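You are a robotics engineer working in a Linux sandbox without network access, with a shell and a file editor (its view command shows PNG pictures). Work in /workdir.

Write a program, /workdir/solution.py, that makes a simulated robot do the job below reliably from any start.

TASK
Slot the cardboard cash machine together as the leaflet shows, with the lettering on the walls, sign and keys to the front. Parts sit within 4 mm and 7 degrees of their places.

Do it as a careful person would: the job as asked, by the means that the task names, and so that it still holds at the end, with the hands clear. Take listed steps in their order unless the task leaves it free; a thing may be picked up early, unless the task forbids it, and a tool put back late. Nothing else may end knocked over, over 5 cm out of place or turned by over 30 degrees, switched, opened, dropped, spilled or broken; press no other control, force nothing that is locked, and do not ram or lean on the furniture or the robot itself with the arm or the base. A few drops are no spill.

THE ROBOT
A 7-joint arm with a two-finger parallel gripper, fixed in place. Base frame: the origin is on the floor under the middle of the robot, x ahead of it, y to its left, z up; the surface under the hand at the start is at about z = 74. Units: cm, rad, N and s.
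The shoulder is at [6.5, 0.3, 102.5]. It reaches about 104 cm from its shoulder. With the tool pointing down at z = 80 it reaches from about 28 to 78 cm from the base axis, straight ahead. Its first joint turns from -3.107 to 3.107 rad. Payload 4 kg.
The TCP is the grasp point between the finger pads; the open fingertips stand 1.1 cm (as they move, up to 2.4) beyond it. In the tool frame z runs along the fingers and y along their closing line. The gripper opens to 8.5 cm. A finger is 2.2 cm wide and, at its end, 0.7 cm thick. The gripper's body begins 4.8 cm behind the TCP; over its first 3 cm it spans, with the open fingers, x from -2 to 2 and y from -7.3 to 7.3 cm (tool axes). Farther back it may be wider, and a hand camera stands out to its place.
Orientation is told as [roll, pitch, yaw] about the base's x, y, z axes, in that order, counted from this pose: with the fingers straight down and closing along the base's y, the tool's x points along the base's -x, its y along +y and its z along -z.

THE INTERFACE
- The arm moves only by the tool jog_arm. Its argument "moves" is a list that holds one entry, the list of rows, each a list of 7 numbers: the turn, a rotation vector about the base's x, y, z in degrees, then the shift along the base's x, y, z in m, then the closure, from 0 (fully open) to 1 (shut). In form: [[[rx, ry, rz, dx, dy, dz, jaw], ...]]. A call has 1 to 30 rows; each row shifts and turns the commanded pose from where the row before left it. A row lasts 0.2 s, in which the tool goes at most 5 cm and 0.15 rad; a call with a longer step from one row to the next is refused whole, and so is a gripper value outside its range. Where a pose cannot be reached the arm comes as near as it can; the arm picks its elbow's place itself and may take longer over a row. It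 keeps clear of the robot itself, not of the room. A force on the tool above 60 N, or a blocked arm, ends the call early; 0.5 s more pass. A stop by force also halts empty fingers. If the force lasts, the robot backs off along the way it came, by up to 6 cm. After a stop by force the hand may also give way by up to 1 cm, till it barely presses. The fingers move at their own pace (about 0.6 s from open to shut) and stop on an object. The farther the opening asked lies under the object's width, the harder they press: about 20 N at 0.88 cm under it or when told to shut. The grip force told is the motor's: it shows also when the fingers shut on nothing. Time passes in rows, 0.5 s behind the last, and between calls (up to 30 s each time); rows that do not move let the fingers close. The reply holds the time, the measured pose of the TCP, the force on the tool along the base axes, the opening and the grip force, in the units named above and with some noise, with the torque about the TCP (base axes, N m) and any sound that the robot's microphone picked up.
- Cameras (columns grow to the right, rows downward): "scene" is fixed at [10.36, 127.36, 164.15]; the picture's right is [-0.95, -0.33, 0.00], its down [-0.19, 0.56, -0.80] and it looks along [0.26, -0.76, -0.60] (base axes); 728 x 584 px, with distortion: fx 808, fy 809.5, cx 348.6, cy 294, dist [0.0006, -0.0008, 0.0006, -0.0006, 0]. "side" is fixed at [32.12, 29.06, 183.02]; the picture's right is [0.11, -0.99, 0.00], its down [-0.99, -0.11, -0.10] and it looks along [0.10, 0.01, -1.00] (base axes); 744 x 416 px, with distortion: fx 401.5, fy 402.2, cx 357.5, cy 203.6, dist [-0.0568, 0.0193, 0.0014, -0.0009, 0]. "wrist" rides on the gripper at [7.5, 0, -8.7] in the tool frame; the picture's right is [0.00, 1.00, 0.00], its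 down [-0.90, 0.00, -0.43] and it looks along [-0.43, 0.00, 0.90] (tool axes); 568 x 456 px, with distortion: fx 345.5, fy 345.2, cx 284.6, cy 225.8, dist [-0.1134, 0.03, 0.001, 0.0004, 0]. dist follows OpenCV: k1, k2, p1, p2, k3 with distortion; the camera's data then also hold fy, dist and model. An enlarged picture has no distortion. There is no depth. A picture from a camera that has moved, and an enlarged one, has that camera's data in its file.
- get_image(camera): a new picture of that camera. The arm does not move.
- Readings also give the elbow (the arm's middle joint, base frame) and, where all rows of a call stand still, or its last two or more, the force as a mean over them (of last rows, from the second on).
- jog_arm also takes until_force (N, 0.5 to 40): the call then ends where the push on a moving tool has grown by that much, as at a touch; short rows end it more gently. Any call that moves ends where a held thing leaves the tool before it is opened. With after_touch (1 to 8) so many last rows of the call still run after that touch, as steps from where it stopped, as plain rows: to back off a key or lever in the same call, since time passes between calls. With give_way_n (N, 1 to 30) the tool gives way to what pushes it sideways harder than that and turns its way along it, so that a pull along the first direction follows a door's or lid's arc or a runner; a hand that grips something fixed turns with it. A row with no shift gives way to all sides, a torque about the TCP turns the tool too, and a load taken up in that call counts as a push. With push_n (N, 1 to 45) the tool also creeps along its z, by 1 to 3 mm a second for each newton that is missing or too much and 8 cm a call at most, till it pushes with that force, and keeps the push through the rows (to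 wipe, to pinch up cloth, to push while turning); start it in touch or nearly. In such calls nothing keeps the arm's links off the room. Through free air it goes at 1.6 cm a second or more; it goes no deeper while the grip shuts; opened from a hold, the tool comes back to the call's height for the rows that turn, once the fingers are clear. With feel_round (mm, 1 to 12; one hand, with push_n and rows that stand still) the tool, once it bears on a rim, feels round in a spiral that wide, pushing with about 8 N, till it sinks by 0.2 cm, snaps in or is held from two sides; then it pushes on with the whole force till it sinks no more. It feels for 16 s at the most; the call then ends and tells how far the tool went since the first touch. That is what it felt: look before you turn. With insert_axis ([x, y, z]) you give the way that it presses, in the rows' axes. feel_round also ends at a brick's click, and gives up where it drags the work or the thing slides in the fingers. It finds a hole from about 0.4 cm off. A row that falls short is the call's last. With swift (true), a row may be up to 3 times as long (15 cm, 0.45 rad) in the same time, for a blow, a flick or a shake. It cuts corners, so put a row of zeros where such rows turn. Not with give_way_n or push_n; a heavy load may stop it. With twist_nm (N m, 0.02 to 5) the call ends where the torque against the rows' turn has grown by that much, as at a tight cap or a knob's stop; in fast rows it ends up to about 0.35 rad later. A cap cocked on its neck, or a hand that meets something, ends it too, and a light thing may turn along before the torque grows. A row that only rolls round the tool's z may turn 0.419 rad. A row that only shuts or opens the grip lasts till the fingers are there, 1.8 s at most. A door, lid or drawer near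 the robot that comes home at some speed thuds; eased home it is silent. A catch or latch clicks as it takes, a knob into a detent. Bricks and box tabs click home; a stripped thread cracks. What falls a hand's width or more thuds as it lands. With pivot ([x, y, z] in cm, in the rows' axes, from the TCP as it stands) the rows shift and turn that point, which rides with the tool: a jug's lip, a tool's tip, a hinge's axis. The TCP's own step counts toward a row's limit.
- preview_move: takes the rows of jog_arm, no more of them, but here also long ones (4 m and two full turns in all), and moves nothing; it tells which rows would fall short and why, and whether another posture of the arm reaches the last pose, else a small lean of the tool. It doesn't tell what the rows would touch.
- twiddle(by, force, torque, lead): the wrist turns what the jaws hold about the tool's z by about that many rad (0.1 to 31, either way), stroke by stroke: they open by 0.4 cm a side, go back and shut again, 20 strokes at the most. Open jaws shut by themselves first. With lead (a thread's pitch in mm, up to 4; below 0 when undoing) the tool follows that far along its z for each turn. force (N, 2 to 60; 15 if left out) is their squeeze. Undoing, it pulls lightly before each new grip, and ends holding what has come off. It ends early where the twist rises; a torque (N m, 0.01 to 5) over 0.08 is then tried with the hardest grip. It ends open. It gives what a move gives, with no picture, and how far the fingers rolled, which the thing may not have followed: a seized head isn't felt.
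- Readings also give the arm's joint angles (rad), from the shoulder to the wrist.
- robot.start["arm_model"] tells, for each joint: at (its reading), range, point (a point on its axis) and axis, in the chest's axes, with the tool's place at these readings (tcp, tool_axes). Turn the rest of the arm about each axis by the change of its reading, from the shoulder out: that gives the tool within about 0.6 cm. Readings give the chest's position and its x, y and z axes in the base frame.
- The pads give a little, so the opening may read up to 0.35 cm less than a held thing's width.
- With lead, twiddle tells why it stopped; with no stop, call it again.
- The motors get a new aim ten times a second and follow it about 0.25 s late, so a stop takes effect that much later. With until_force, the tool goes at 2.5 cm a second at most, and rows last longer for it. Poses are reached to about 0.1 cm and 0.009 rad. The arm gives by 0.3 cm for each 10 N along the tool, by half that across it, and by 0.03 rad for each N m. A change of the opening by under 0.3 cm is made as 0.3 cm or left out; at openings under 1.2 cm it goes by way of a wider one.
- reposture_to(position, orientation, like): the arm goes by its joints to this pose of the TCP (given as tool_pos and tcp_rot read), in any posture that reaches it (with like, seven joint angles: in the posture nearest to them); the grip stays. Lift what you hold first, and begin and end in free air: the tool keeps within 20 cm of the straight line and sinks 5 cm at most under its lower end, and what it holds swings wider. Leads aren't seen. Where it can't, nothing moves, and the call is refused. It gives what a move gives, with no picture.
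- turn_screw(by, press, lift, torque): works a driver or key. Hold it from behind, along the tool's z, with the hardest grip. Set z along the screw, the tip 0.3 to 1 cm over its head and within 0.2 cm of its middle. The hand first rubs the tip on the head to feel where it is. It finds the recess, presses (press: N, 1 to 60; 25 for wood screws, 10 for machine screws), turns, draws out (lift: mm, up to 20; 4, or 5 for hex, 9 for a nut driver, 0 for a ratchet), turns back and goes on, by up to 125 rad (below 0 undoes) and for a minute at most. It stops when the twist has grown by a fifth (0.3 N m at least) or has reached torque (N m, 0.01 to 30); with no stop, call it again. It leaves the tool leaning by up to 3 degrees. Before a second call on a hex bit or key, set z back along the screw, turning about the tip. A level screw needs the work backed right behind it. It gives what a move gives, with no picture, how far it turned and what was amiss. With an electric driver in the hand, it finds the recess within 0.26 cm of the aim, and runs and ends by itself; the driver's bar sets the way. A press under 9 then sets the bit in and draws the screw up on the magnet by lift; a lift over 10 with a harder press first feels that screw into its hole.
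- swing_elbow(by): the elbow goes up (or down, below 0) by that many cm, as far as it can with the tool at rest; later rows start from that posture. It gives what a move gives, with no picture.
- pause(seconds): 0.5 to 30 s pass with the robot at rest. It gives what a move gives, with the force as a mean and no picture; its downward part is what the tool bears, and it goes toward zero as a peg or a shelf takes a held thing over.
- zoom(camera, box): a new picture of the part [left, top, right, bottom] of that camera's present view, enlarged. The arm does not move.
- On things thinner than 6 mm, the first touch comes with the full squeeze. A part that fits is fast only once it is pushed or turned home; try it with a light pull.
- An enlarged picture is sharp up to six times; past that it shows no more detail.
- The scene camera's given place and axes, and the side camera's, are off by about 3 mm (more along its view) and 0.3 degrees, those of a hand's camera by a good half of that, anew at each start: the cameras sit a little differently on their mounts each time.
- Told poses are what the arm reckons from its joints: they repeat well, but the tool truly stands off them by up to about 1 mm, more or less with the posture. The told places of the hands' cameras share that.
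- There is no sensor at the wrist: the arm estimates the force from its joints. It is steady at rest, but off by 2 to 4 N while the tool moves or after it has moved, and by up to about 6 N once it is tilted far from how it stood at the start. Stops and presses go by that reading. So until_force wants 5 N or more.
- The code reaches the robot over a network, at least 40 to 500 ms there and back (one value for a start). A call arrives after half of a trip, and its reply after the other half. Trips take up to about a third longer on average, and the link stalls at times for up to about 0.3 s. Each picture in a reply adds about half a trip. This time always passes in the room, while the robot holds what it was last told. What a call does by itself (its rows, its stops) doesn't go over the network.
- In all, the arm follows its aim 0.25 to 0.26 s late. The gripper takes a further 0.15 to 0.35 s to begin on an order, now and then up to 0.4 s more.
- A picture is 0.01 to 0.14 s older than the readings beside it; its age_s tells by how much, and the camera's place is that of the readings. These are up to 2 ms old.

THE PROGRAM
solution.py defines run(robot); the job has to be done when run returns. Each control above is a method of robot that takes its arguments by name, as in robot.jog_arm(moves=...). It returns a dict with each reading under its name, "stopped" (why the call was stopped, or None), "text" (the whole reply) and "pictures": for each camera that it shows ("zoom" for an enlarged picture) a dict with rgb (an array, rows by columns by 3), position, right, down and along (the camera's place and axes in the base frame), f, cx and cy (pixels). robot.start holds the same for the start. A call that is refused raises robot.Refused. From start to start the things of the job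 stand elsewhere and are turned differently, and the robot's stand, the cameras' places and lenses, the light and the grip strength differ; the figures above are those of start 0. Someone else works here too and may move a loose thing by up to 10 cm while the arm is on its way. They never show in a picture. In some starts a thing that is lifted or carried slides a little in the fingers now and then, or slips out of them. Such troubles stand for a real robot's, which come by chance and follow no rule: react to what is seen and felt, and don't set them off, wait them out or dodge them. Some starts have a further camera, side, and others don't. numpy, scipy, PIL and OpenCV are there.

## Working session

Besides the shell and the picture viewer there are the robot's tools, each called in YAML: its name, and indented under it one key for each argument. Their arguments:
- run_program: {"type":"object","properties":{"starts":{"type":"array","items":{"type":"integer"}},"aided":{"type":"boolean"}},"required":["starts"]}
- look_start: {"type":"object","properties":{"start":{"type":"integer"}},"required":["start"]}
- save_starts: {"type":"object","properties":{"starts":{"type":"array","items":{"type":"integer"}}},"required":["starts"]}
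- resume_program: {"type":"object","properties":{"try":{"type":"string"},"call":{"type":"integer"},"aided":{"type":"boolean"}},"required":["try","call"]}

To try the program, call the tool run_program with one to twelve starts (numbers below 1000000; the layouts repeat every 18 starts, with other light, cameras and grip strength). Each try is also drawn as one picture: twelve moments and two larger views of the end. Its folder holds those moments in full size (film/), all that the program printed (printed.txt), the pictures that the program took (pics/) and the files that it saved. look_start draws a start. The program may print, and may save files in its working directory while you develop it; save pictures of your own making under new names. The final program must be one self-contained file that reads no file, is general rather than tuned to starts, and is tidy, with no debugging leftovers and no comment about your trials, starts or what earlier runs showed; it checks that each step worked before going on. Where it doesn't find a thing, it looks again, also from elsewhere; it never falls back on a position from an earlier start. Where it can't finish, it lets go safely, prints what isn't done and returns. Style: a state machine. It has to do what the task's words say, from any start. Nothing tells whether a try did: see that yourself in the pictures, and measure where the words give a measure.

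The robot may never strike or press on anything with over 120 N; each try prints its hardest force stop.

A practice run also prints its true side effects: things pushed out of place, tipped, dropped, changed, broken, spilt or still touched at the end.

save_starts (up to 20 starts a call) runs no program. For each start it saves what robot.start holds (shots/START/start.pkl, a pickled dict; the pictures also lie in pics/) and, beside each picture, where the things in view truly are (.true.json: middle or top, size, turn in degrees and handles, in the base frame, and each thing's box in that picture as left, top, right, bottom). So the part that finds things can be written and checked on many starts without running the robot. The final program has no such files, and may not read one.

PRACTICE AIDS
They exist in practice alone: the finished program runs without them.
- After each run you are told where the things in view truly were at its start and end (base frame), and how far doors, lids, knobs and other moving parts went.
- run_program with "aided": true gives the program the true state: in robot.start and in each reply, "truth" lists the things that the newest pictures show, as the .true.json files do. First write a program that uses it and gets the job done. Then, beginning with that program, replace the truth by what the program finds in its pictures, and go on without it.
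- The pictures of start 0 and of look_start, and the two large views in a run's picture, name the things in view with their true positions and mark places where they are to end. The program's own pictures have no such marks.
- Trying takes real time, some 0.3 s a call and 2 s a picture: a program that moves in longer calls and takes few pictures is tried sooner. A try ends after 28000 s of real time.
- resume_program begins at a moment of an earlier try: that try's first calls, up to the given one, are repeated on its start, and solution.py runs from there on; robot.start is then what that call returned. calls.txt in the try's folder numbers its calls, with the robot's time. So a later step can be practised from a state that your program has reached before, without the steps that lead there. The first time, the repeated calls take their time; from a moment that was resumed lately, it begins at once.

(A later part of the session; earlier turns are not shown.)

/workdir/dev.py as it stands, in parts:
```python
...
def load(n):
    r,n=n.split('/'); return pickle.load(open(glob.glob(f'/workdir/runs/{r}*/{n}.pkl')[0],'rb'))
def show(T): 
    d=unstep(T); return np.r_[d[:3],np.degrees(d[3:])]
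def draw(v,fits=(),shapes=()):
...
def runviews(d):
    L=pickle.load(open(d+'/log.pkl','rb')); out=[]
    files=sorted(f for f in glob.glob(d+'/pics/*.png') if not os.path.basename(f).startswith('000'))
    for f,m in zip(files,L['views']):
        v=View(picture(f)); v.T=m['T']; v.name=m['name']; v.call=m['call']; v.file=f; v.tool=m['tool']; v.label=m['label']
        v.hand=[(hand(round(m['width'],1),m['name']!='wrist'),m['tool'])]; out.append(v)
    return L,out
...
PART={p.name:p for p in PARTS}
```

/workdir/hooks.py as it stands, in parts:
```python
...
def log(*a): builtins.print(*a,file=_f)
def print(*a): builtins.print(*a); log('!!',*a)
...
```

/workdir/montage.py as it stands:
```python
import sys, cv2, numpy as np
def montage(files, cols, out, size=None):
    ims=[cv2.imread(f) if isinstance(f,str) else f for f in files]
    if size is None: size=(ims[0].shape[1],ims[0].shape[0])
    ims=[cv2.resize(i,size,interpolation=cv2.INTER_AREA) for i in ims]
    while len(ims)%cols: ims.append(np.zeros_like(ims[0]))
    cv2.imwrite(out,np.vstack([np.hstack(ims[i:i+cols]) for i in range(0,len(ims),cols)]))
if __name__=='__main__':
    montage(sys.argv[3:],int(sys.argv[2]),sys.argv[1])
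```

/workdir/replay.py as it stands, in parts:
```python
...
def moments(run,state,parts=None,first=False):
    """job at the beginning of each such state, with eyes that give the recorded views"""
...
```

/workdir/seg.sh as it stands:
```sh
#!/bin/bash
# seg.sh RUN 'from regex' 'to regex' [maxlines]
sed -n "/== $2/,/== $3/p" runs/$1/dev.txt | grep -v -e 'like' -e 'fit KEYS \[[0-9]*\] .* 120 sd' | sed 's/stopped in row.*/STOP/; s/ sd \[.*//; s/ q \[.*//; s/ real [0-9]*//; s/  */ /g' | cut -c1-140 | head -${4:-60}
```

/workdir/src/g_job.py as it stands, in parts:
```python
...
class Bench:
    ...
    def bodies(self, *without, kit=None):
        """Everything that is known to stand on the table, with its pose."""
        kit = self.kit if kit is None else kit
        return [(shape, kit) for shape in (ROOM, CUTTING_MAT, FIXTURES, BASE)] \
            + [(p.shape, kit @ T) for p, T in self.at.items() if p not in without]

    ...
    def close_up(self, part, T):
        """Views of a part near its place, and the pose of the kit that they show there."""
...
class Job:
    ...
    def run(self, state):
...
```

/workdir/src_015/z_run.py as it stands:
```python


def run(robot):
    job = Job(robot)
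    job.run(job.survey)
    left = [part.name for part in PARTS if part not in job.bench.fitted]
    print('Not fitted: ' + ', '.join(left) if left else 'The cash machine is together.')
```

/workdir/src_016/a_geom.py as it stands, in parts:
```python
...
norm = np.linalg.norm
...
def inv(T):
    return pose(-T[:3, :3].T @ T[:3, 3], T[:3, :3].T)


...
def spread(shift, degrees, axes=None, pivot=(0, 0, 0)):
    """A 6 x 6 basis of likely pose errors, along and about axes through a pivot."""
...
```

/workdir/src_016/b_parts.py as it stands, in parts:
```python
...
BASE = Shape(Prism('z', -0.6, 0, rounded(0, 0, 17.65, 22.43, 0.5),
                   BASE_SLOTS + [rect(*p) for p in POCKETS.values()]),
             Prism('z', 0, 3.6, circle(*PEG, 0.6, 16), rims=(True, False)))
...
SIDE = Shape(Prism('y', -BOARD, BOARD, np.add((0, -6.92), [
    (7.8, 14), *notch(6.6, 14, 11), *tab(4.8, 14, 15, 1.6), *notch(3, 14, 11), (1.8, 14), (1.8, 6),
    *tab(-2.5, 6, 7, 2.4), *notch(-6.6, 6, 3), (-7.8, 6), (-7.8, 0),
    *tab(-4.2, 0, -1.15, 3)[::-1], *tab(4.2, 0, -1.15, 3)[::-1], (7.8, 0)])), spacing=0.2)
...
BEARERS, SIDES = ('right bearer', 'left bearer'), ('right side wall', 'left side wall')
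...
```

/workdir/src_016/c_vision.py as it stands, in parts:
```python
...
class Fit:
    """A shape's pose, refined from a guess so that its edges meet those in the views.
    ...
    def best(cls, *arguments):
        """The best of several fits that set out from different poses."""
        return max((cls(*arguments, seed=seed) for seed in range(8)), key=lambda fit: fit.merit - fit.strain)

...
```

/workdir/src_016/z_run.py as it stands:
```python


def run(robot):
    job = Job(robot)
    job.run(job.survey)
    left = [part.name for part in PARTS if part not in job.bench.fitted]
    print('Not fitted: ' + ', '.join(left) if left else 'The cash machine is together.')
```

```bash
cd /workdir && ./seg.sh 017_start31 'receipt roll:plan' 'card sleeve:plan' 60 | cut -c1-220; ./seg.sh 017_start24 'receipt roll:plan' 'card sleeve:plan' 30 | cut -c1-220
```

```text
== receipt roll:plan call 71
 choose_grasp c1.99 w2.4 o4.6 r3.5 tcp[-1.43 0.00 1.40] z[ 0.71 0.00 -0.71] cam[0.71 0.00 0.71] 3s
== receipt roll:approach call 71
 73 jog 28 t 122.5 [35.98, 39.4, 79.62] F [-0.4, -0.5, 0.9] w 4.6 0.0
 fit ROLL [74] [ 0.17 0.07 -0.10 0.07 0.20 0.00] 0.98/0.71 118
 fit ROLL [74] [ 0.02 -0.00 -0.06 0.01 0.09 0.00] 0.97/0.72 116
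 fit SLEEVE [75] [ 0.01 0.04 0.04 0.97 -0.11 0.29] 1.00/0.71 120
 fit MONEY [75] [ 0.00 0.06 0.04 0.64 -0.13 -0.02] 0.99/0.76 120
== receipt roll:grip call 75
 76 jog 1 t 124.8 [36.41, 39.37, 79.43] F [-1.1, -0.6, 1.1] w 4.6 0.0 2s 
 77 jog 9 un=7 t 127.4 [39.08, 39.09, 76.83] F [-0.9, 0.5, 0.2] w 4.6 0.1 3s 
 78 jog 1 un=7 t 128.4 [39.31, 39.11, 76.54] F [-0.5, 0.0, -0.7] w 4.6 0.0 1s 
 79 jog 1 t 129.8 [39.31, 39.08, 76.53] F [-0.5, -0.1, -0.7] w 2.2 2.9 2s 
 80 jog 1 t 130.9 [39.31, 39.07, 76.53] F [-0.5, -0.2, -0.8] w 2.79 0.0 3s 
 81 jog 1 t 132.8 [39.31, 39.07, 76.53] F [-0.5, -0.2, -0.7] w 2.2 20.8 3s 
 82 jog 2 t 134.0 off [-27.63 11.63 0.22] rot [-124.18 7.73 123.59] F [-0.4, -0.1, -0.2] w 2.2 20.4 2s 
== receipt roll:carry call 82
 84 jog 28 t 139.0 off [-7.43 2.32 6.09] rot [-33.03 0.47 31.85] F [-1.1, -0.1, 0.4] w 1.56 0.0
!! receipt roll: the arm was stopped on its way
== receipt roll:recover call 84
 85 jog 4 t 141.0 [57.86, 30.3, 88.29] F [0.8, 1.0, -0.7] w 2.16 0.1 3s 
== receipt roll:choose call 85
== receipt roll:scan call 85
 87 jog 15 t 145.1 [60.02, 35.22, 107.06] F [-1.5, 0.3, 0.3] w 8.51 0.2
 91 jog 6 t 148.0 [62.74, 23.04, 107.14] F [0.2, 0.7, -0.5] w 8.51 0.1 2s 
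 fit ROLL [88, 89, 92, 93] [ 0.28 0.01 -0.02 1.16 -0.77 1.54] 0.30/0.17 535
 fit ROLL [88, 89, 92, 93] [-0.01 0.01 0.06 0.85 -1.01 0.08] 0.30/0.18 532
 search ('receipt roll', array([-22.39, 40.32, -0.62, 33.76, 86.00, 142.90])) 4s
== receipt roll:plan call 93
 choose_grasp c2.79 w2.4 o3.0 r3.5 tcp[ 0.78 1.35 -1.73] z[-0.40 -0.69 0.61] cam[0.30 0.53 0.79] 1s
== receipt roll:approach call 93
 95 jog 20 t 160.7 [38.93, 59.72, 78.57] F [-0.6, -0.6, 2.7] w 2.97 0.0
 fit ROLL [96] [ 0.12 -0.13 0.25 0.83 -1.80 0.10] 0.07/0.03 130
 fit ROLL [96] [ 0.03 -0.00 0.08 -0.19 0.13 0.00] 0.07/0.03 130
 fit SLEEVE [97] [ 0.01 0.04 0.04 0.96 -0.11 0.28] 1.00/0.71 120
 fit MONEY [97] [ 0.00 0.06 0.04 0.64 -0.15 -0.03] 0.99/0.76 120
!! receipt roll: the receipt roll is not where it was
== receipt roll:recover call 97
 98 jog 4 t 163.8 [36.55, 56.97, 80.35] F [-0.3, -0.9, 1.8] w 3.56 0.0 2s 
== receipt roll:choose call 98
== receipt roll:scan call 98
 100 jog 19 t 168.6 [42.33, 55.88, 99.13] F [0.4, 0.9, -0.2] w 8.47 0.0
 104 jog 5 t 171.3 [40.2, 65.59, 98.32] F [0.0, 0.1, 1.6] w 8.47 0.2 1s 
 fit ROLL [101, 102, 105, 106] [-0.90 0.23 -0.39 0.17 -5.46 -0.13] 0.29/0.14 524
 fit ROLL [101, 102, 105, 106] [-0.05 -0.05 -0.04 0.10 -0.23 0.17] 0.29/0.14 524
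 search ('receipt roll', array([-30.24, 16.37, -0.66, -29.84, 157.77, -60.99])) 6s
== receipt roll:plan call 106
 choose_grasp c1.27 w2.4 o3.9 r3.5 tcp[-0.03 -0.17 -1.47] z[0.02 0.13 0.99] cam[ 0.17 0.98 -0.13] 1s
== receipt roll:approach call 106
 108 jog 23 t 186.0 [33.54, 43.75, 80.93] F [-0.4, 1.4, -2.8] w 3.85 0.0
 fit ROLL [109] [ 0.29 -0.13 0.05 -4.18 -3.22 -0.37] 0.20/0.09 131
 fit ROLL [109] [ 0.01 0.02 -0.03 -0.41 -0.32 0.02] 0.22/0.09 131
 fit SLEEVE [110] [ 0.01 0.04 0.04 0.97 -0.11 0.28] 1.00/0.70 120
 fit MONEY [110] [ 0.00 0.06 0.04 0.63 -0.15 -0.03] 0.99/0.76 120
!! receipt roll: the receipt roll is not where it was
== receipt roll:recover call 110
 111 jog 4 t 189.3 [32.77, 45.94, 84.2] F [-0.1, 1.6, -3.3] w 4.44 0.1 2s 
== receipt roll:choose call 111
== receipt roll:scan call 111
 113 jog 23 t 194.9 [35.36, 47.3, 99.19] F [-0.1, 0.4, -1.0] w 8.51 0.1
== receipt roll:plan call 68
 choose_grasp c1.06 w2.4 o3.9 r3.5 tcp[-0.01 0.00 1.39] z[ 0.00 -0.00 -1.00] cam[ 0.94 -0.34 0.00] 3s
== receipt roll:approach call 68
 70 jog 25 t 99.2 [44.18, 17.59, 82.32] F [-0.2, 0.9, 1.9] w 3.91 0.1
 fit ROLL [71] [-0.38 0.54 0.03 0.01 -0.02 -1.33] 0.30/0.12 133
 fit ROLL [71] [-0.00 -0.00 0.01 0.03 0.01 -0.08] 0.30/0.11 133
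 fit SLEEVE [72] [ 0.03 0.01 -0.05 0.14 0.96 -0.08] 1.00/0.76 120
!! receipt roll: the receipt roll is not where it was
== receipt roll:recover call 72
 73 jog 4 t 102.1 [44.22, 17.66, 86.3] F [0.2, -0.1, 0.5] w 4.51 0.1 2s 
== receipt roll:choose call 73
== receipt roll:scan call 73
 75 jog 11 t 105.1 [44.57, -1.07, 100.67] F [-0.6, 1.1, 0.2] w 8.52 0.1
 79 jog 6 t 107.5 [44.64, -14.94, 100.71] F [0.0, 0.4, 0.9] w 8.52 0.1 2s 
 fit ROLL [76, 77, 80, 81] [-0.05 -0.27 -0.01 -0.03 0.05 0.53] 0.67/0.23 133
 fit ROLL [76, 77, 80, 81] [ 0.00 0.00 -0.00 -0.03 0.05 0.07] 0.68/0.23 133
 search ('receipt roll', array([-10.08, -15.25, -0.69, 0.92, 1.54, -72.28])) 0s
 fit SLEEVE [76, 77, 80, 81] [-0.06 0.04 -0.10 -0.11 -0.01 0.06] 0.99/0.74 555
 fit SLEEVE [76, 77, 80, 81] [-0.00 -0.01 -0.03 -0.05 -0.00 0.01] 0.99/0.74 556
== receipt roll:plan call 81
 choose_grasp c1.29 w2.4 o3.9 r3.5 tcp[-0.01 0.00 1.89] z[ 0.00 -0.00 -1.00] cam[-0.94 0.34 -0.00] 1s
== receipt roll:approach call 81
 83 jog 18 t 115.6 [49.93, 13.65, 81.92] F [0.7, -1.0, 1.4] w 3.84 0.1
 fit ROLL [84] [ 0.36 -0.06 0.29 0.14 -1.34 -0.59] 1.00/0.80 107
 fit ROLL [84] [-0.01 0.00 0.01 -0.01 -0.01 -0.13] 1.00/0.80 107
 fit SLEEVE [85] [ 0.10 -0.01 -0.04 -0.12 0.04 -0.01] 0.93/0.73 120
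== receipt roll:grip call 85
 86 jog 1 t 117.5 [50.01, 13.43, 81.57] F [1.2, 0.0, 1.9] w 3.84 0.1 1s 
 87 jog 7 un=7 t 119.6 [49.93, 13.36, 78.48] F [0.1, -0.1, 2.3] w 3.84 0.0 3s 
 88 jog 1 un=7 t 120.4 [49.89, 13.52, 78.14] F [0.0, -1.0, 2.8] w 3.84 0.0 1s 
```

```bash
cd /workdir && for f in runs/01[2-7]*/dev.txt; do awk -v f=$f '/^== /{st=$2" "$3" "$4} /^!!/{print f": "st" -> "$0} /STOP/{ if ($0 !~ /un=/) print f": "st" : "substr($0,1,200)}' $f | grep -v 'no way to take' | head -8; done | sed 's/runs\///; s/\/dev.txt//' | cut -c1-230; grep -h -o 'STOP[^"]*' runs/017*/dev.txt | cut -c1-50 | sort | uniq -c
```

```text
012_start5: motor:verify call 78 -> !! motor: it does not sit in its place
014_start0: deck:align call 492 -> !! deck: the machine is not where it was
014_start0: deck:approach call 506 -> !! deck: it has been shifted
014_start0: card:approach call 539 -> !! card: something has been moved
014_start0: card:approach call 561 -> !! card: something has been moved
014_start0: card:approach call 583 -> !! card: something has been moved
014_start0: card:finish call 587 -> !! SKIP
014_start0: sign:approach call 668 -> !! sign: something has been moved
014_start0: sign:approach call 689 -> !! sign: it has been shifted
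014_start3: motor:verify call 82 -> !! motor: it does not sit in its place
014_start5: left bearer:approach call -> !! left bearer: something has been moved
014_start5: left bearer:finish call -> !! SKIP
014_start5: back roller:align call -> !! back roller: the machine is not where it was
014_start5: back roller:align call -> !! back roller: the machine is not where it was
014_start5: back roller:align call -> !! back roller: the machine is not where it was
014_start9: battery:align call 96 -> !! battery: it does not go in
014_start9: card sleeve:align call -> !! card sleeve: it does not go in
014_start9: right side wall:align -> !! right side wall: it does not go in
014_start9: right side wall:align -> !! right side wall: it does not go in
015_start1: battery:approach call 28 -> !! battery: the arm was stopped on its way
015_start1: battery:approach call 31 -> !! battery: the arm was stopped on its way
015_start1: battery:approach call 34 -> !! battery: the arm was stopped on its way
015_start1: battery:approach call 37 -> !! battery: the arm was stopped on its way
015_start1: battery:finish call 39 -> !! SKIP
015_start1: left bearer:carry call -> !! left bearer: the arm was stopped on its way
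015_start1: left bearer:plan call -> !! Traceback (most recent call last):
015_start10: card:approach call 373 -> !! card: it has been shifted
015_start14: motor:carry call 57 -> !! motor: the arm was stopped on its way
015_start14: receipt roll:insert call -> !! receipt roll: it has slipped out of the fingers
015_start14: receipt roll:approach call -> !! receipt roll: the receipt roll is not where it was
015_start14: receipt roll:approach call -> !! receipt roll: the receipt roll is not where it was
015_start14: receipt roll:approach call -> !! receipt roll: the receipt roll is not where it was
015_start14: receipt roll:finish call -> !! SKIP
015_start14: card:align call 453 -> !! card: the machine is not where it was
015_start8: money:verify call 202 -> !! money: it does not sit in its place
015_start8: screen:align call 374 -> !! screen: it does not go in
016_start1: battery:approach call 28 -> !! battery: it has been shifted
016_start1: key block:approach call -> !! key block: it has been shifted
016_start14: card sleeve:verify call -> !! card sleeve: it does not sit in its place
016_start14: card sleeve:approach call -> !! card sleeve: the card sleeve is not where it was
016_start14: card sleeve:approach call -> !! card sleeve: the card sleeve is not where it was
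016_start14: card sleeve:approach call -> !! card sleeve: the card sleeve is not where it was
016_start14: card sleeve:approach call -> !! card sleeve: the card sleeve is not where it was
016_start14: card sleeve:finish call -> !! SKIP
016_start14: front wall:verify call -> !! front wall: it does not sit in its place
016_start14: card:approach call 396 -> !! card: it has been shifted
016_start22: deck:verify call 331 -> !! deck: it does not sit in its place
017_start23: motor:verify call 65 -> !! motor: it does not sit in its place
017_start24: receipt roll:approach call -> !! receipt roll: the receipt roll is not where it was
017_start25: receipt roll:carry call -> !! receipt roll: it has slipped out of the fingers
017_start25: receipt roll:approach call -> !! receipt roll: the receipt roll is not where it was
017_start25: receipt roll:finish call -> !! SKIP
017_start28: card:approach call 357 -> !! card: it has been shifted
017_start31: receipt roll:carry call -> !! receipt roll: the arm was stopped on its way
017_start31: receipt roll:approach call -> !! receipt roll: the receipt roll is not where it was
017_start31: receipt roll:approach call -> !! receipt roll: the receipt roll is not where it was
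017_start31: receipt roll:approach call -> !! receipt roll: the receipt roll is not where it was
017_start31: receipt roll:approach call -> !! receipt roll: the receipt roll is not where it was
017_start31: receipt roll:finish call -> !! SKIP
017_start31: back roller:align call -> !! back roller: it does not go in
017_start31: back roller:verify call -> !! back roller: it does not sit in its place
017_start34: front wall:verify call -> !! front wall: it does not sit in its place
017_start34: front wall:verify call -> !! front wall: it does not sit in its place
017_start34: back wall:verify call -> !! back wall: it does not sit in its place
017_start34: card:approach call 429 -> !! card: it has been shifted
```

```bash
cd /workdir && sed -n 80,200p hooks.py; cat build.py; cat seg.sh; sed -n 74,80p runs/017_start25/calls.txt | cut -c1-400
```

```text
class Halt(BaseException): pass
def trace(name):
    f=getattr(Job,name)
    def g(self):
        JOB[0]=self; LOG['label']=f'{self.part.name if self.part else ""}:{name}'
        if name=='choose' and len(self.bench.fitted)>=LOG.get('upto',99): raise Halt
        if time.time()-LOG['t0']>LOG.get('limit',1e9): raise Halt
        log(f"== {LOG['label']} call {LOG['calls']} real {time.time()-LOG['t0']:.0f}")
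        try: LOG['states'].append((LOG['calls'],LOG['label'],snapshot(self)))
        except Exception as e: log('snapshot failed',e)
        if name=='choose': dump()
        if name=='finish' and self.part not in self.bench.fitted and not self.holding():
            log('!! SKIP'); self.bench.fitted.append(self.part); self.bench.at.setdefault(self.part,pose((0,0,-30))); self.held=None; LOG['skips']=LOG.get('skips',0)+1
            if LOG['skips']<3: return self.choose
        r=f(self)
        if name=='verify': log('     seated',self.part.name,show(inv(self.part.place)@self.bench.at[self.part]))
        return r
    setattr(Job,name,g)
for n in [n for n in 'survey choose scan plan approach grip carry align align_again insert release verify recover finish set_down put_back inspect'.split() if hasattr(Job,n)]: trace(n)
def dump(**k): pickle.dump({**LOG,**k},open('log.pkl','wb'))
def run(robot):
    hook(robot); LOG.update(OPTIONS)
    if 'state' in OPTIONS:
        j=restore(base64.b64decode(OPTIONS['state']),robot); state=getattr(j,OPTIONS['at']); LOG['calls']=OPTIONS['call']; LOG['state']=None
    else: j=Job(robot); state=j.survey
    JOB[0]=j
    try: j.run(state)
    except Halt: pass
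    except Exception: print(traceback.format_exc()[-900:])
    finally: dump(kit=j.bench.kit,mounts=j.eyes.mounts)
    builtins.print('fitted',len(j.bench.fitted),'sim',LOG['sim'],'real',round(time.time()-LOG['t0']))
PATIENCE=OPTIONS.get('patience',3)
import glob,sys,pickle,base64
# build.py            -> final;  build.py dev [upto=N] [limit=S] [from=RUN:label[:nth]]
src=''.join(open(f).read() for f in sorted(glob.glob('/workdir/src/[a-y]_*.py')))
if sys.argv[1:2]==['dev']:
    o={}
    for a in sys.argv[2:]:
        k,v=a.split('=')
        if k=='from':
            run,label,*n=v.split('/'); L=pickle.load(open(glob.glob(f'/workdir/runs/{run}')[0]+'/log.pkl','rb'))
            call,label,data=[s for s in L['states'] if s[1]==label][int(n[0]) if n else 0]
            o.update(state=base64.b64encode(data).decode(),at=label.split(':')[1],call=call); print('resume',run,'call',call)
        elif k=='tail': o['tail']=v
        else: o[k]=int(v)
    src+='\n\nOPTIONS='+repr(o)+'\n'+open('/workdir/hooks.py').read()+(open(o['tail']).read() if 'tail' in o else '')
else: src+=open('/workdir/src/z_run.py').read()
open('/workdir/solution.py','w').write(src)
compile(src,'solution.py','exec'); print(len(src.splitlines()),'lines')
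#!/bin/bash
# seg.sh RUN 'from regex' 'to regex' [maxlines]
sed -n "/== $2/,/== $3/p" runs/$1/dev.txt | grep -v -e 'like' -e 'fit KEYS \[[0-9]*\] .* 120 sd' | sed 's/stopped in row.*/STOP/; s/ sd \[.*//; s/ q \[.*//; s/ real [0-9]*//; s/  */ /g' | cut -c1-140 | head -${4:-60}
74 123.3 s jog_arm
75 124.6 s jog_arm
76 126.2 s jog_arm
77 128.2 s jog_arm
78 128.5 s preview_move
79 133.2 s jog_arm
80 135.0 s jog_arm
```

```bash
cd /workdir && grep -h 'stopped in\|stopped' runs/01[2-7]*/dev.txt | grep -v '^!!' | sed 's/.*s stopped/stopped/; s/row [0-9]* of [0-9]*/row/; s/[0-9][0-9.]*/N/g' | cut -c1-110 | sort | uniq -c | sort -rn | head -20; echo; grep -H 'left the\|leaves\|has left\|slip\|no longer' runs/01[0-7]*/dev.txt | grep -v '!!' | cut -c1-260
```

```text
    480 stopped in row N: the force on the tool changed  stopped in row N:the force on the tool changed by as much as 
    252 stopped in row N: the force on the tool changed 
    145 stopped in row N: the force on the tool changed
     92 stopped in row N: the force on the tool changed stopped in row N:the force on the tool changed by as much as w
     40 stopped in row N: the force on the tool changed by as much as was asked; the commanded pose now lies on the ro
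      4 stopped in row N: the force on the tool changed  hardest press of base, trunk or arm so far:N N stops so far:N
      2 stopped in row N: the held thing left the tool;
      2 stopped in row N: the force on the tool changed hardest press of base, trunk or arm so far:N N stops so far:N 
      2 stopped in row N: the arm was blocked; the comma the wrist leant on something, up to N N: hardest press of bas
      2 stopped in row N: the arm was blocked (forearm o the forearm leant on something, up to N N: hardest press of b
      1 stopped in row N: the held thing left the tool; the commanded pose is now the measured one stopped in row N:th
      1 stopped in row N: the held thing left the tool; stopped in row N:the held thing left the tool; the commanded p
      1 stopped in row N: the held thing left the tool;  stopped in row N:the held thing left the tool; the commanded 
      1 stopped in row N: the held thing left the tool;  hardest press of base, trunk or arm so far:N N stops so far:N
      1 stopped in row N: the held thing left the tool; 
      1 stopped in row N: the arm was blocked; the comma the forearm leant on something, up to N N: hardest press of b
      1 stopped in row N: the arm was blocked (forearm  the forearm leant on something, up to N N: hardest press of ba

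runs/013_start0/dev.txt:   42 jog 1 t 58.9 [34.39, 4.78, 78.88] F [-1.8, -0.4, 0.8] w 6.2 1.1 5s stopped in row 1: the held thing left the tool; the commanded pose is now the measured one stopped in row 1:the held thing left the tool; the commanded pose is now
runs/015_start1/dev.txt:   140 jog 13 t 227.3 off [-8.24 14.75  7.00] rot [ 0.93 -0.37  0.08] F [1.2, -0.5, 0.1] w 0.39 0.1 q [0.9, 0.8, -0.2, 1.2, 0.2, 1.1, -1.1] 5s stopped in row 6: the held thing left the tool;  hardest press of base, trunk or arm so far:9
runs/015_start14/dev.txt:   59 jog 13 t 83.9 off [-12.68 -22.09   6.54] rot [-0.34 -0.16 27.05] F [-0.6, 0.3, -1.5] w 1.87 0.0 q [-1.3, 0.9, -0.4, 1.2, 0.6, 1.4, 0.5] 4s stopped in row 4: the held thing left the tool;  stopped in row 4:the held thing left the 
runs/015_start14/dev.txt:   111 jog 20 un=6 t 150.5 off [-0.00  0.06  2.63] rot [-0.11  0.13  0.03] F [-1.2, 1.3, 0.7] w 2.16 1.2 9s stopped in row 13: the held thing left the tool; stopped in row 13:the held thing left the tool; the commanded pose is now the 
runs/017_start25/dev.txt:   77 jog 2 t 128.2 off [-30.58 -13.63   0.24] rot [53.89 78.91 55.11] F [-1.7, 0.4, -1.3] w 2.92 2.2 3s stopped in row 2: the held thing left the tool; 
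runs/017_start31/dev.txt:   84 jog 28 t 139.0 off [-7.43  2.32  6.09] rot [-33.03   0.47  31.85] F [-1.1, -0.1, 0.4] w 1.56 0.0 q [1.1, 0.8, 0.5, 1.9, 1.5, 0.2, -1.5] 11s stopped in row 21: the held thing left the tool;
runs/017_start31/dev.txt:   429 jog 30 t 692.1 off [-8.73  1.29  2.57] rot [  0.04   0.49 105.99] F [-1.0, 0.7, -0.9] w 7.33 0.1 q [0.7, 0.8, 0.3, 1.4, -0.2, 1.0, -0.1] 6s stopped in row 15: the held thing left the tool;
```

```bash
cd /workdir && cat > t29.py <<'E'
import glob,pickle,numpy as np,sys,re
from scipy.spatial.transform import Rotation
for d in sorted(glob.glob('runs/01[4-7]*')):
    try: L=pickle.load(open(d+'/log.pkl','rb'))
    except Exception as e: continue
    out=[];seen=set()
    for f in L['fits']:
        if f['label'].endswith(':align') and f['name'] not in('group',):
            key=(f['label'],tuple(f['calls']))
            if key in seen: continue
            seen.add(key)
            same=[g for g in L['fits'] if (g['label'],tuple(g['calls']))==key and g['name']==f['name']]
            g=max(same,key=lambda g:g['support'])
            D=np.linalg.inv(f['guess'])@g['T']
            s=np.linalg.norm(D[:3,3]);a=np.degrees(np.linalg.norm(Rotation.from_matrix(D[:3,:3]).as_rotvec()))
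            if s>0.33 or a>3: out.append(f"{f['label'][:-6]}({s:.1f},{a:.0f})")
    print(d[5:],len({f['label'] for f in L['fits'] if f['label'].endswith(':align')}),' '.join(out)[:300])
E
python t29.py; ./seg.sh 017_start31 'money:plan' 'right side wall:plan' 40
```

```text
014_start0 17 screen(0.4,1) deck(0.4,1) key block(0.8,1) key block(0.4,3) key block(0.4,3)
014_start3 14 money(0.4,2) back wall(0.5,0) screen(0.5,0)
014_start5 6 
014_start9 10 left bearer(0.3,0) right side wall(0.3,0)
015_start1 4 
015_start10 16 card(0.4,0)
015_start14 16 back wall(0.5,3)
015_start8 14 back wall(0.3,0) screen(0.7,1) screen(0.9,0) screen(1.2,0) screen(0.7,1)
016_start1 19 right side wall(0.6,2) key block(0.1,4)
016_start14 19 front wall(0.4,0)
016_start20 19 card(0.4,0)
016_start22 19 
017_start23 19 
017_start24 19 
017_start25 18 
017_start27 19 motor(0.1,4)
017_start28 19 front wall(0.5,1) back wall(0.4,1)
017_start29 19 
017_start31 8 battery(1.5,4) back roller(0.0,4) back roller(0.4,0)
017_start34 19 front wall(0.3,4) front wall(0.5,4) back wall(0.3,2) deck(0.5,1) roof(0.2,3)
== money:plan call 351
 choose_grasp c1.73 w8.0 o8.5 r8.5 tcp[0.00 0.00 0.88] z[ 0.00 -0.00 -1.00] cam[ 0.00 1.00 -0.00] 1s
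== money:approach call 351
 353 jog 24 t 571.0 [46.99, 29.68, 80.55] F [-0.4, 1.3, 0.6] w 8.51 0.1
 fit MONEY [354] [-0.03 0.02 -0.07 -0.09 0.02 0.02] 0.99/0.75 144
 fit MONEY [354] [-0.00 -0.01 -0.01 -0.01 0.02 -0.01] 0.99/0.74 144
== money:grip call 355
 356 jog 1 t 573.2 [47.02, 29.66, 80.17] F [0.1, 1.3, -0.3] w 8.51 0.1 1s 
 357 jog 8 un=7 t 575.6 [47.0, 29.61, 76.67] F [0.0, 0.5, 0.3] w 8.51 0.2 2s 
 358 jog 1 un=7 t 576.5 [47.0, 29.79, 76.27] F [0.0, 0.9, 1.2] w 8.51 0.0 1s 
 359 jog 1 t 577.9 [46.99, 29.81, 76.31] F [-0.3, 1.2, 0.7] w 8.01 16.9 2s 
 360 jog 2 t 579.0 off [-15.91 2.43 -3.38] rot [ 0.13 -0.27 12.31] F [0.2, 0.5, -2.4] w 8.01 20.7 2s 
== money:carry call 360
 362 jog 9 t 581.8 off [0.02 0.02 1.96] rot [0.21 0.29 0.16] F [-0.1, 1.6, -0.5] w 8.01 20.6
== money:align call 362
 fit group [363] [ 0.05 -0.02 -0.00 -0.01 0.02 -0.07] 0.94/0.56 375
 fit group [364] [-0.04 0.01 -0.06 -0.13 -0.15 -0.03] 0.93/0.60 500
 fit MONEY [363, 364] [ 0.02 0.03 0.05 0.13 -0.47 0.14] 0.99/0.69 348
 fit MONEY [363, 364] [ 0.02 0.04 0.06 0.09 -0.45 0.14] 0.99/0.69 348
 fit MONEY [363, 364] [-0.00 0.00 0.00 0.00 -0.00 -0.00] 0.99/0.69 348
== money:insert call 364
 365 jog 2 t 584.7 off [0.05 0.01 1.16] rot [-0.11 -0.35 -0.15] F [-0.4, 1.3, 0.1] w 8.01 20.4 3s 
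 366 jog 10 un=6 t 587.0 off [-0.01 -0.11 0.64] rot [-0.40 -0.63 -0.32] F [0.3, 1.3, 1.9] w 8.01 20.9 5s STOP
 367 jog 11 un=6 t 589.7 off [0.06 0.10 0.59] rot [-0.45 -0.23 0.19] F [0.5, 0.7, 0.3] w 8.01 21.0 8s STOP
 368 jog 11 un=6 t 592.4 off [-0.09 0.02 0.55] rot [-0.51 -0.35 0.19] F [0.2, 0.0, 1.0] w 8.01 20.6 7s STOP
 369 jog 2 t 593.6 off [-0.16 0.07 1.40] rot [-0.45 -0.23 0.31] F [-0.3, 1.1, -1.7] w 8.01 20.7 3s 
== money:align call 369
 fit group [370] [ 0.07 0.03 -0.04 0.00 0.07 -0.18] 0.95/0.58 391
 fit group [371] [-0.05 -0.01 0.01 -0.03 -0.07 -0.00] 0.76/0.50 500
 fit MONEY [370, 371] [-0.02 0.01 0.03 1.57 -0.34 0.04] 0.99/0.66 348
 fit MONEY [370, 371] [-0.02 0.01 0.03 1.63 -0.37 0.05] 0.99/0.66 348
 fit MONEY [370, 371] [-0.00 0.00 0.00 0.00 -0.01 -0.00] 0.99/0.66 348
== money:insert call 371
 372 jog 2 t 596.4 off [ 0.11 -0.09 1.11] rot [-0.07 0.35 -0.26] F [0.7, 1.8, 0.0] w 8.01 20.4 3s 
 373 jog 10 un=6 t 598.9 off [ 0.27 -0.08 0.66] rot [-0.42 -0.16 -0.27] F [0.4, 0.4, 0.4] w 8.01 20.4 6s STOP
 374 jog 12 un=6 t 601.4 off [-0.03 0.02 0.64] rot [ 0.03 -0.45 -0.28] F [-0.3, 1.2, 1.0] w 8.01 20.4 6s STOP
 375 jog 11 un=6 t 604.0 off [-0.13 0.20 0.62] rot [-0.14 -0.33 -0.39] F [-0.1, -0.1, 0.7] w 8.01 20.5 7s STOP
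 376 jog 2 t 605.1 off [-0.18 0.24 1.42] rot [ 0.21 0.35 -0.43] F [0.5, 1.6, -1.3] w 8.01 20.4 3s 
== money:align call 376
 fit group [377] [ 0.13 0.03 -0.09 0.03 0.03 0.05] 0.89/0.55 370
```

```bash
cd /workdir && cat t28.py replay.py; ./seg.sh 017_start28 'back wall:carry' 'screen:plan' 60
```

```text
from replay import *
run='017_start34'
j=next(moments(run,'align',['front wall'])); b=j.bench; p=j.part; T=j.arm.tool@inv(j.grasp.tool)
views,kit=b.close_up(p,T); q=PART['left side wall']
f=Fit.best(SIDE,kit@q.place,spread((.2,.2,.4),(4,2,1),pivot=-7*Z),views,b.bodies(q,kit=kit)[3:]+[(p.shape,T)]); print(show(inv(kit@q.place)@f.T),f.support)
L=pickle.load(open(f'runs/{run}/log.pkl','rb'))
j=restore([s for s in L['states'] if s[1]=='front wall:approach'][0][2]); b=j.bench; g=j.grasp
before=j.backed_off(g.taken@g.tool,b.kit@b.at[j.part]); ob=Obstacles(b.bodies()); mv=[(hand(1.6),np.eye(4))]
print(j.arm.joints, j.pilot.ways(before))
way=j.pilot.plan(j.arm.tool,before,j.pilot.ways(before)[0],mv,ob); w=Obstacles([(SIDE,b.kit@q.place)])
for T in [j.arm.tool]+way[:9]: k=inv(b.kit)@T; print(fmt(k[:3,3]),fmt(k[:3,2]),fmt(k[:3,0]),f'{w.gap(hand(1.6),T,3):.2f}',j.arm.chain.stretch(T)[0].round(1))
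from dev import *
import io,zlib,sys
def restore(data):
    class U(pickle.Unpickler):
        def persistent_load(self,i): return {'part':lambda:PART[i[1]],'robot':lambda:None,'none':lambda:None,'rack':lambda:PART[i[1]].rack,'class':lambda:globals()[i[1]]}[i[0]]()
    return U(io.BytesIO(zlib.decompress(data))).load()
def moments(run,state,parts=None,first=False):
    """job at the beginning of each such state, with eyes that give the recorded views"""
    d='runs/'+run; L=pickle.load(open(d+'/log.pkl','rb'))
    files=sorted(f for f in glob.glob(d+'/pics/*.png') if not os.path.basename(f).startswith('000'))
    S=L['states']; done=set()
    for k,(call,label,data) in enumerate(S):
        name,st=label.split(':')
        if st!=state or (parts and not any(p in name for p in parts)) or (first and label in done): continue
        done.add(label)
        end=S[k+1][0] if k+1<len(S) else 1e9
        ms=[(f,m) for f,m in zip(files,L['views']) if call<m['call']<=end]
        if not ms: continue
        j=restore(data); j.views=[]; j.call=call; j.run_name=run
        for f,m in ms:
            v=View(picture(f)); v.T=m['T'].copy(); v.name=m['name']; v.call=m['call']; v.file=f
            v.hand=[(hand(round(m['width'],1),m['name']!='wrist'),m['tool'])]+(j.arm.chain.limbs(m['joints']) if m['name']!='wrist' else [])
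            j.views.append(v)
        m=ms[0][1]; j.arm.tool,j.arm.width,j.arm.joints=m['tool'],m['width'],m['joints']
        j.eyes.look=lambda name,points=None,j=j: next(v for v in j.views if v.name==name)
        j.old=[f for f in L['fits'] if f['calls'] and call<f['calls'][0]<=end]
        yield j
def fmt(a): return '['+' '.join(f'{x:5.2f}' for x in a)+']'
== back wall:carry call 290
 292 jog 16 t 410.4 off [-0.00 -0.01 15.16] rot [-0.05 0.09 0.09] F [-0.6, -0.9, 0.4] w 0.61 30.2
== back wall:align call 292
 fit group [293] [ 0.03 0.15 0.05 -0.09 0.02 0.03] 0.93/0.56 500
 fit group [294] [-0.01 0.23 -0.09 -0.12 0.16 -0.11] 0.82/0.46 445
 fit BACK [293, 294] [ 0.04 0.08 -0.00 -0.06 -0.07 -0.04] 0.97/0.62 345
 fit BACK [293, 294] [ 0.01 0.24 0.11 -0.06 -0.13 0.17] 0.97/0.62 341
 fit BACK [293, 294] [-0.01 -0.01 -0.01 0.02 0.01 0.14] 0.97/0.62 342
 fit group [293, 294] [-0.03 0.11 0.02 -0.08 0.05 -0.07] 0.88/0.51 793
== back wall:insert call 294
 295 jog 2 t 412.9 off [-0.02 -0.00 14.51] rot [-0.00 -0.11 0.06] F [0.1, 0.1, 2.1] w 0.61 30.5 3s 
 296 jog 20 un=6 t 417.5 off [ 0.13 0.12 10.90] rot [ 0.40 -0.20 0.10] F [0.9, 0.1, 2.6] w 0.61 30.5 10s STOP
 297 jog 20 un=9 t 419.2 off [ 0.17 0.24 10.80] rot [ 0.86 -0.51 0.26] F [0.5, -0.7, 2.0] w 0.61 30.2 6s STOP
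 298 jog 20 un=6 t 421.1 off [-0.01 -0.17 10.84] rot [ 0.45 -0.29 0.20] F [1.1, 1.0, 1.9] w 0.61 30.4 7s STOP
 299 jog 20 un=9 t 422.9 off [ 0.08 0.00 10.68] rot [ 0.86 -0.73 0.25] F [0.7, -0.7, 1.0] w 0.61 30.5 7s STOP
 300 jog 20 un=9 t 424.4 off [-0.00 -0.07 10.66] rot [ 0.68 -0.42 0.21] F [0.5, -0.5, 2.7] w 0.61 30.9 5s STOP
 301 jog 20 un=6 t 426.4 off [ 0.00 -0.07 10.70] rot [ 0.40 -0.51 0.26] F [1.7, 0.1, 1.7] w 0.61 30.7 7s STOP
 302 jog 20 un=9 t 428.0 off [-0.00 -0.01 10.64] rot [ 0.57 -0.42 0.33] F [2.2, -0.9, 1.5] w 0.61 30.3 6s STOP
 303 jog 2 t 429.0 off [-0.13 -0.25 11.43] rot [-0.12 -0.20 0.28] F [1.1, 1.7, -1.5] w 0.61 30.7 5s 
== back wall:align call 303
 fit group [304] [-0.07 0.14 0.02 -0.08 -0.05 0.08] 0.92/0.59 500
 fit group [305] [ 0.04 0.06 -0.06 -0.06 0.18 -0.05] 0.83/0.47 500
 fit BACK [304, 305] [ 0.06 0.37 -0.06 1.45 -0.19 -0.18] 0.99/0.63 352
 fit BACK [304, 305] [ 0.00 0.41 -0.05 1.33 -0.10 0.15] 0.99/0.67 341
 fit BACK [304, 305] [ 0.00 0.00 0.00 -0.02 -0.01 -0.01] 0.98/0.67 341
 fit group [304, 305] [-0.01 0.06 0.01 -0.08 0.02 0.19] 0.89/0.53 797
== back wall:insert call 305
 306 jog 7 t 432.7 off [ 0.03 0.04 14.47] rot [ 0.04 0.01 -0.32] F [-0.1, -1.3, 0.7] w 0.61 30.7 9s 
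 307 jog 20 un=6 t 437.2 off [ 0.03 -0.01 10.87] rot [ 0.04 -0.09 -0.39] F [0.8, -0.2, 1.8] w 0.61 30.6 12s STOP
 308 jog 20 un=9 t 438.8 off [ 0.06 0.02 10.87] rot [ 0.04 -0.32 -0.33] F [0.4, 0.1, 2.1] w 0.61 30.0 5s STOP
 309 jog 20 un=6 t 440.9 off [ 0.10 0.04 10.80] rot [ 0.44 -0.41 -0.45] F [1.4, -1.1, 1.7] w 0.61 30.9 7s STOP
 310 jog 20 un=9 t 442.6 off [ 0.05 0.05 10.56] rot [ 0.67 -0.41 -0.45] F [1.6, -0.2, 0.1] w 0.61 30.5 6s STOP
 311 jog 20 un=9 t 447.2 off [ 0.02 -0.36 4.67] rot [-0.48 -0.23 -0.49] F [1.9, -2.3, 4.2] w 0.61 30.3 20s 
 312 jog 20 un=9 t 451.9 off [ 0.08 -0.12 0.06] rot [-0.59 -0.23 -0.43] F [0.9, -5.5, 9.2] w 0.61 30.2 20s 
== back wall:release call 312
 313 jog 1 t 453.8 off [ 0.03 -0.13 0.07] rot [-0.65 -0.23 -0.49] F [0.7, -0.7, 2.0] w 1.68 0.1 7s 
 314 jog 4 t 455.2 [71.48, 26.94, 94.56] F [0.7, 0.9, -1.1] w 1.68 0.0 1s 
== back wall:verify call 314
 fit group [315] [-0.09 0.09 -0.04 0.03 -0.02 0.07] 0.96/0.62 500
 fit group [316] [ 0.04 -0.02 0.04 -0.16 0.11 -0.10] 0.95/0.55 500
 fit BACK [315, 316] [ 0.01 -0.18 -0.11 0.79 0.65 0.06] 0.99/0.66 376
 seated back wall [-0.03 0.03 -0.02 0.04 0.39 -0.10]
== back wall:choose call 316
== screen:plan call 316
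```

```bash
cd /workdir && cat dev.py && cat > t30.py <<'E'
from replay import *
from multiprocessing import Pool
def one(run):
    out=[]
    for j in moments(run,'align',['front wall','back wall','screen','deck','roof'],True):
        b=j.bench; p=j.part; T=j.arm.tool@inv(j.grasp.tool)
        views,kit=b.close_up(p,T)
        views=views[:1]
        base=Fit(BASE,b.kit,spread((0.15, 0.15, 0.08), (0.08, 0.08, 0.15)),views,b.bodies()[4:]+[(p.shape,T)],500)
        s=f'{p.name[:5]} n{base.count} dy{(inv(b.kit)@base.T)[1,3]:.2f}/{(inv(b.kit)@kit)[1,3]:.2f}:'
        for n in SIDES:
            q=PART[n]
            f=Fit.best(SIDE,base.T@q.place,spread((.05,.03,.03),(2,.1,.2),pivot=-7.2*Z),views,b.bodies(q,kit=base.T)[3:]+[(p.shape,T)])
            s+=f' {show(inv(base.T@q.place)@f.T)[3]:.1f}({f.support:.2f},{f.count})'
        out.append(s)
    return run[4:]+' '+' | '.join(out)
if __name__=='__main__':
    for s in Pool(4).imap(one,[os.path.basename(d) for d in sorted(glob.glob('runs/01[67]*'))]): print(s)
E
nproc; time python t30.py
```

```text
import pickle,glob,os,time,json
for f in sorted(glob.glob('/workdir/src/[a-y]_*.py')): exec(compile(open(f).read(),f,'exec'))
np.set_printoptions(precision=3,suppress=True,linewidth=200)
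from montage import montage
def load(n):
    r,n=n.split('/'); return pickle.load(open(glob.glob(f'/workdir/runs/{r}*/{n}.pkl')[0],'rb'))
def show(T): 
    d=unstep(T); return np.r_[d[:3],np.degrees(d[3:])]
def draw(v,fits=(),shapes=()):
    im=np.ascontiguousarray(v.rgb[...,::-1]).clip(0,255).astype(np.uint8)
    for f in fits:
        for vv,p,px,n,w in f.matches:
            if vv is v:
                for q,ww in zip(v.project(apply(f.T,p)),w): cv2.circle(im,tuple(np.rint(q*16).astype(int)),14,(0,255,0) if ww>.15 else (0,0,255),-1,cv2.LINE_AA,4)
    for s,T in shapes:
        P=apply(T,s.edges[:,0]); P=P[v.sees(P,[(s,T)])]
        for q in v.project(P): cv2.circle(im,tuple(np.rint(q*16).astype(int)),12,(255,255,0),-1,cv2.LINE_AA,4)
    return im
def ortho(views,o,u,v,ur,vr,s=40):
    import ortho as O
    return O.ortho([dict(rgb=w.rgb.clip(0,255).astype(np.uint8),w=w) for w in views],o,u,v,ur,vr,s,proj=lambda p,P:p['w'].project(P))
def picture(path):
    d=json.load(open(path[:-4]+'.json')); d['rgb']=cv2.imread(path)[...,::-1]; return d
def runviews(d):
    L=pickle.load(open(d+'/log.pkl','rb')); out=[]
    files=sorted(f for f in glob.glob(d+'/pics/*.png') if not os.path.basename(f).startswith('000'))
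    for f,m in zip(files,L['views']):
        v=View(picture(f)); v.T=m['T']; v.name=m['name']; v.call=m['call']; v.file=f; v.tool=m['tool']; v.label=m['label']
        v.hand=[(hand(round(m['width'],1),m['name']!='wrist'),m['tool'])]; out.append(v)
    return L,out
NAMES={'battery':'red battery','motor':'yellow motor','receipt roll':'white receipt roll','card sleeve':'card sleeve','money':'play money bundle','key block':'key block'}
def truth(s):
    t={}
    for f in glob.glob(f'/workdir/shots/{s%18}/pics/*.true.json'):
        for x in json.load(open(f))['things']: t[x['name']]=x
    return t
PART={p.name:p for p in PARTS}
2
start1 front n217 dy-0.00/-0.01: -0.2(0.80,126) 0.0(1.00,55) | back  n317 dy-0.11/-0.09: -0.0(0.96,182) 0.1(0.99,218) | scree n212 dy-0.04/-0.08: -0.3(0.97,112) 0.0(0.96,191) | deck n48 dy0.01/-0.03: 1.0(1.00,4) 0.3(0.97,71) | roof n25 dy-0.05/-0.03: 1.2(0.93,41) 0.1(1.00,2)
start14 front n310 dy0.04/0.00: 0.1(0.96,131) -0.5(1.00,61) | back  n71 dy-0.21/-0.21: 0.8(0.98,123) 0.0(0.00,0) | scree n228 dy0.07/-0.10: 1.4(0.97,153) 0.3(0.96,260) | deck n31 dy-0.02/-0.07: 0.7(0.94,16) 0.1(0.95,93) | roof n24 dy0.44/-0.12: 0.0(0.00,0) 3.6(1.00,30)
start20 front n217 dy0.00/0.03: -0.2(0.96,127) 0.1(1.00,65) | back  n295 dy0.05/0.08: 0.3(0.98,197) -0.0(1.00,227) | scree n136 dy0.11/0.08: -0.4(0.99,122) 0.1(0.98,186) | deck n41 dy-0.04/-0.03: -0.2(1.00,12) 0.4(1.00,38) | roof n24 dy0.00/0.04: -2.3(1.00,42) 0.0(0.00,0)
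start22 front n245 dy-0.07/-0.03: 0.1(0.93,169) 0.3(1.00,52) | back  n212 dy-0.07/0.00: -0.3(0.96,209) 0.0(0.97,237) | scree n229 dy-0.02/0.00: -0.4(0.98,172) 0.7(1.00,92) | deck n22 dy-0.02/0.00: 0.0(1.00,1) -0.1(1.00,90) | roof n38 dy-0.01/0.01: -0.0(1.00,1) 1.7(1.00,26)
start23 front n219 dy-0.09/-0.11: 0.4(0.92,130) -0.4(1.00,56) | back  n321 dy-0.08/-0.05: 0.4(0.95,196) -0.2(0.96,193) | scree n170 dy-0.03/-0.07: 0.4(0.99,87) -0.0(0.98,189) | deck n22 dy-0.01/-0.04: 4.0(1.00,2) 0.2(1.00,89) | roof n26 dy-0.08/-0.16: 0.7(0.93,30) 0.0(0.00,1)
start24 front n229 dy-0.02/0.01: -0.0(0.93,133) 0.6(1.00,68) | back  n159 dy0.01/0.03: 0.1(0.99,260) -0.1(0.98,260) | scree n216 dy-0.00/0.02: 0.2(0.93,208) 0.6(0.94,101) | deck n29 dy-0.00/0.02: 0.0(1.00,1) 0.1(1.00,82) | roof n24 dy-0.15/0.05: -2.3(1.00,40) 0.0(0.00,0)
start25 front n320 dy-0.01/-0.01: 0.3(0.98,130) 0.3(1.00,53) | back  n316 dy-0.06/-0.04: 0.7(0.96,191) -0.2(0.96,226) | scree n209 dy-0.02/-0.03: 1.0(0.95,107) -0.0(0.97,190) | deck n46 dy0.00/-0.05: -0.3(1.00,10) 0.4(0.98,44) | roof n37 dy0.05/-0.05: 0.0(1.00,1) 0.4(1.00,41)
start27 front n208 dy0.03/0.00: -0.2(0.88,129) 0.1(1.00,61) | back  n339 dy-0.03/0.01: 0.1(0.90,187) 0.0(0.99,190) | scree n220 dy0.04/0.02: -0.1(0.96,109) -0.1(0.96,191) | deck n45 dy0.04/0.00: -0.2(1.00,7) 0.2(0.99,73) | roof n25 dy0.01/-0.03: 0.0(0.00,0) 2.3(1.00,35)
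start28 front n232 dy0.05/0.07: 0.3(0.98,128) 0.5(1.00,65) | back  n94 dy-0.07/0.14: -2.2(1.00,22) -2.2(0.98,260) | scree n126 dy0.07/0.06: 0.0(0.94,211) 0.3(1.00,125) | deck n29 dy0.14/0.12: 0.0(0.00,0) 0.2(1.00,109) | roof n25 dy0.06/0.10: 0.5(1.00,9) 1.6(1.00,32)
start29 front n218 dy-0.05/-0.04: -0.0(0.92,128) -0.2(1.00,67) | back  n215 dy0.02/-0.00: 0.0(0.92,48) -0.0(0.96,260) | scree n184 dy-0.01/-0.05: 0.5(0.95,179) 0.4(0.93,107) | deck n36 dy-0.01/-0.02: 0.0(0.00,0) 0.2(1.00,97) | roof n0 dy0.00/-0.03: 1.3(0.98,41) 0.0(0.00,0)
start31 
start34 front n222 dy-0.02/-0.01: 0.4(0.94,148) 5.0(1.00,58) | back  n168 dy-0.23/0.01: 3.9(1.00,17) 5.4(0.61,165) | scree n257 dy-0.01/-0.04: 1.5(0.98,188) -6.4(0.54,87) | deck n26 dy0.10/0.06: -0.0(1.00,2) 1.0(0.72,64) | roof n20 dy-0.04/-0.06: 1.2(1.00,15) 2.8(1.00,11)
real	0m43.543s
user	1m25.921s
sys	0m0.302s
```

```bash
cd /workdir && ls runs/017_start31/pics | sed -n 25,40p; cat montage.py; python - <<'E'
from dev import *
L,V=runviews('runs/017_start31')
ims=[draw(v) for v in V if v.call in (88,89,92,93)]
ims=[cv2.resize(i,(728,584)) for i in ims]
cv2.imwrite('v/o.png',np.vstack([np.hstack(ims[:2]),np.hstack(ims[2:])]))
E
```

```text
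031_wrist.json
031_wrist.png
034_wrist.json
034_wrist.png
035_zoom.json
035_zoom.png
039_zoom.json
039_zoom.png
040_zoom.json
040_zoom.png
051_zoom.json
051_zoom.png
052_zoom.json
052_zoom.png
054_zoom.json
054_zoom.png
import sys, cv2, numpy as np
def montage(files, cols, out, size=None):
    ims=[cv2.imread(f) if isinstance(f,str) else f for f in files]
    if size is None: size=(ims[0].shape[1],ims[0].shape[0])
    ims=[cv2.resize(i,size,interpolation=cv2.INTER_AREA) for i in ims]
    while len(ims)%cols: ims.append(np.zeros_like(ims[0]))
    cv2.imwrite(out,np.vstack([np.hstack(ims[i:i+cols]) for i in range(0,len(ims),cols)]))
if __name__=='__main__':
    montage(sys.argv[3:],int(sys.argv[2]),sys.argv[1])
```

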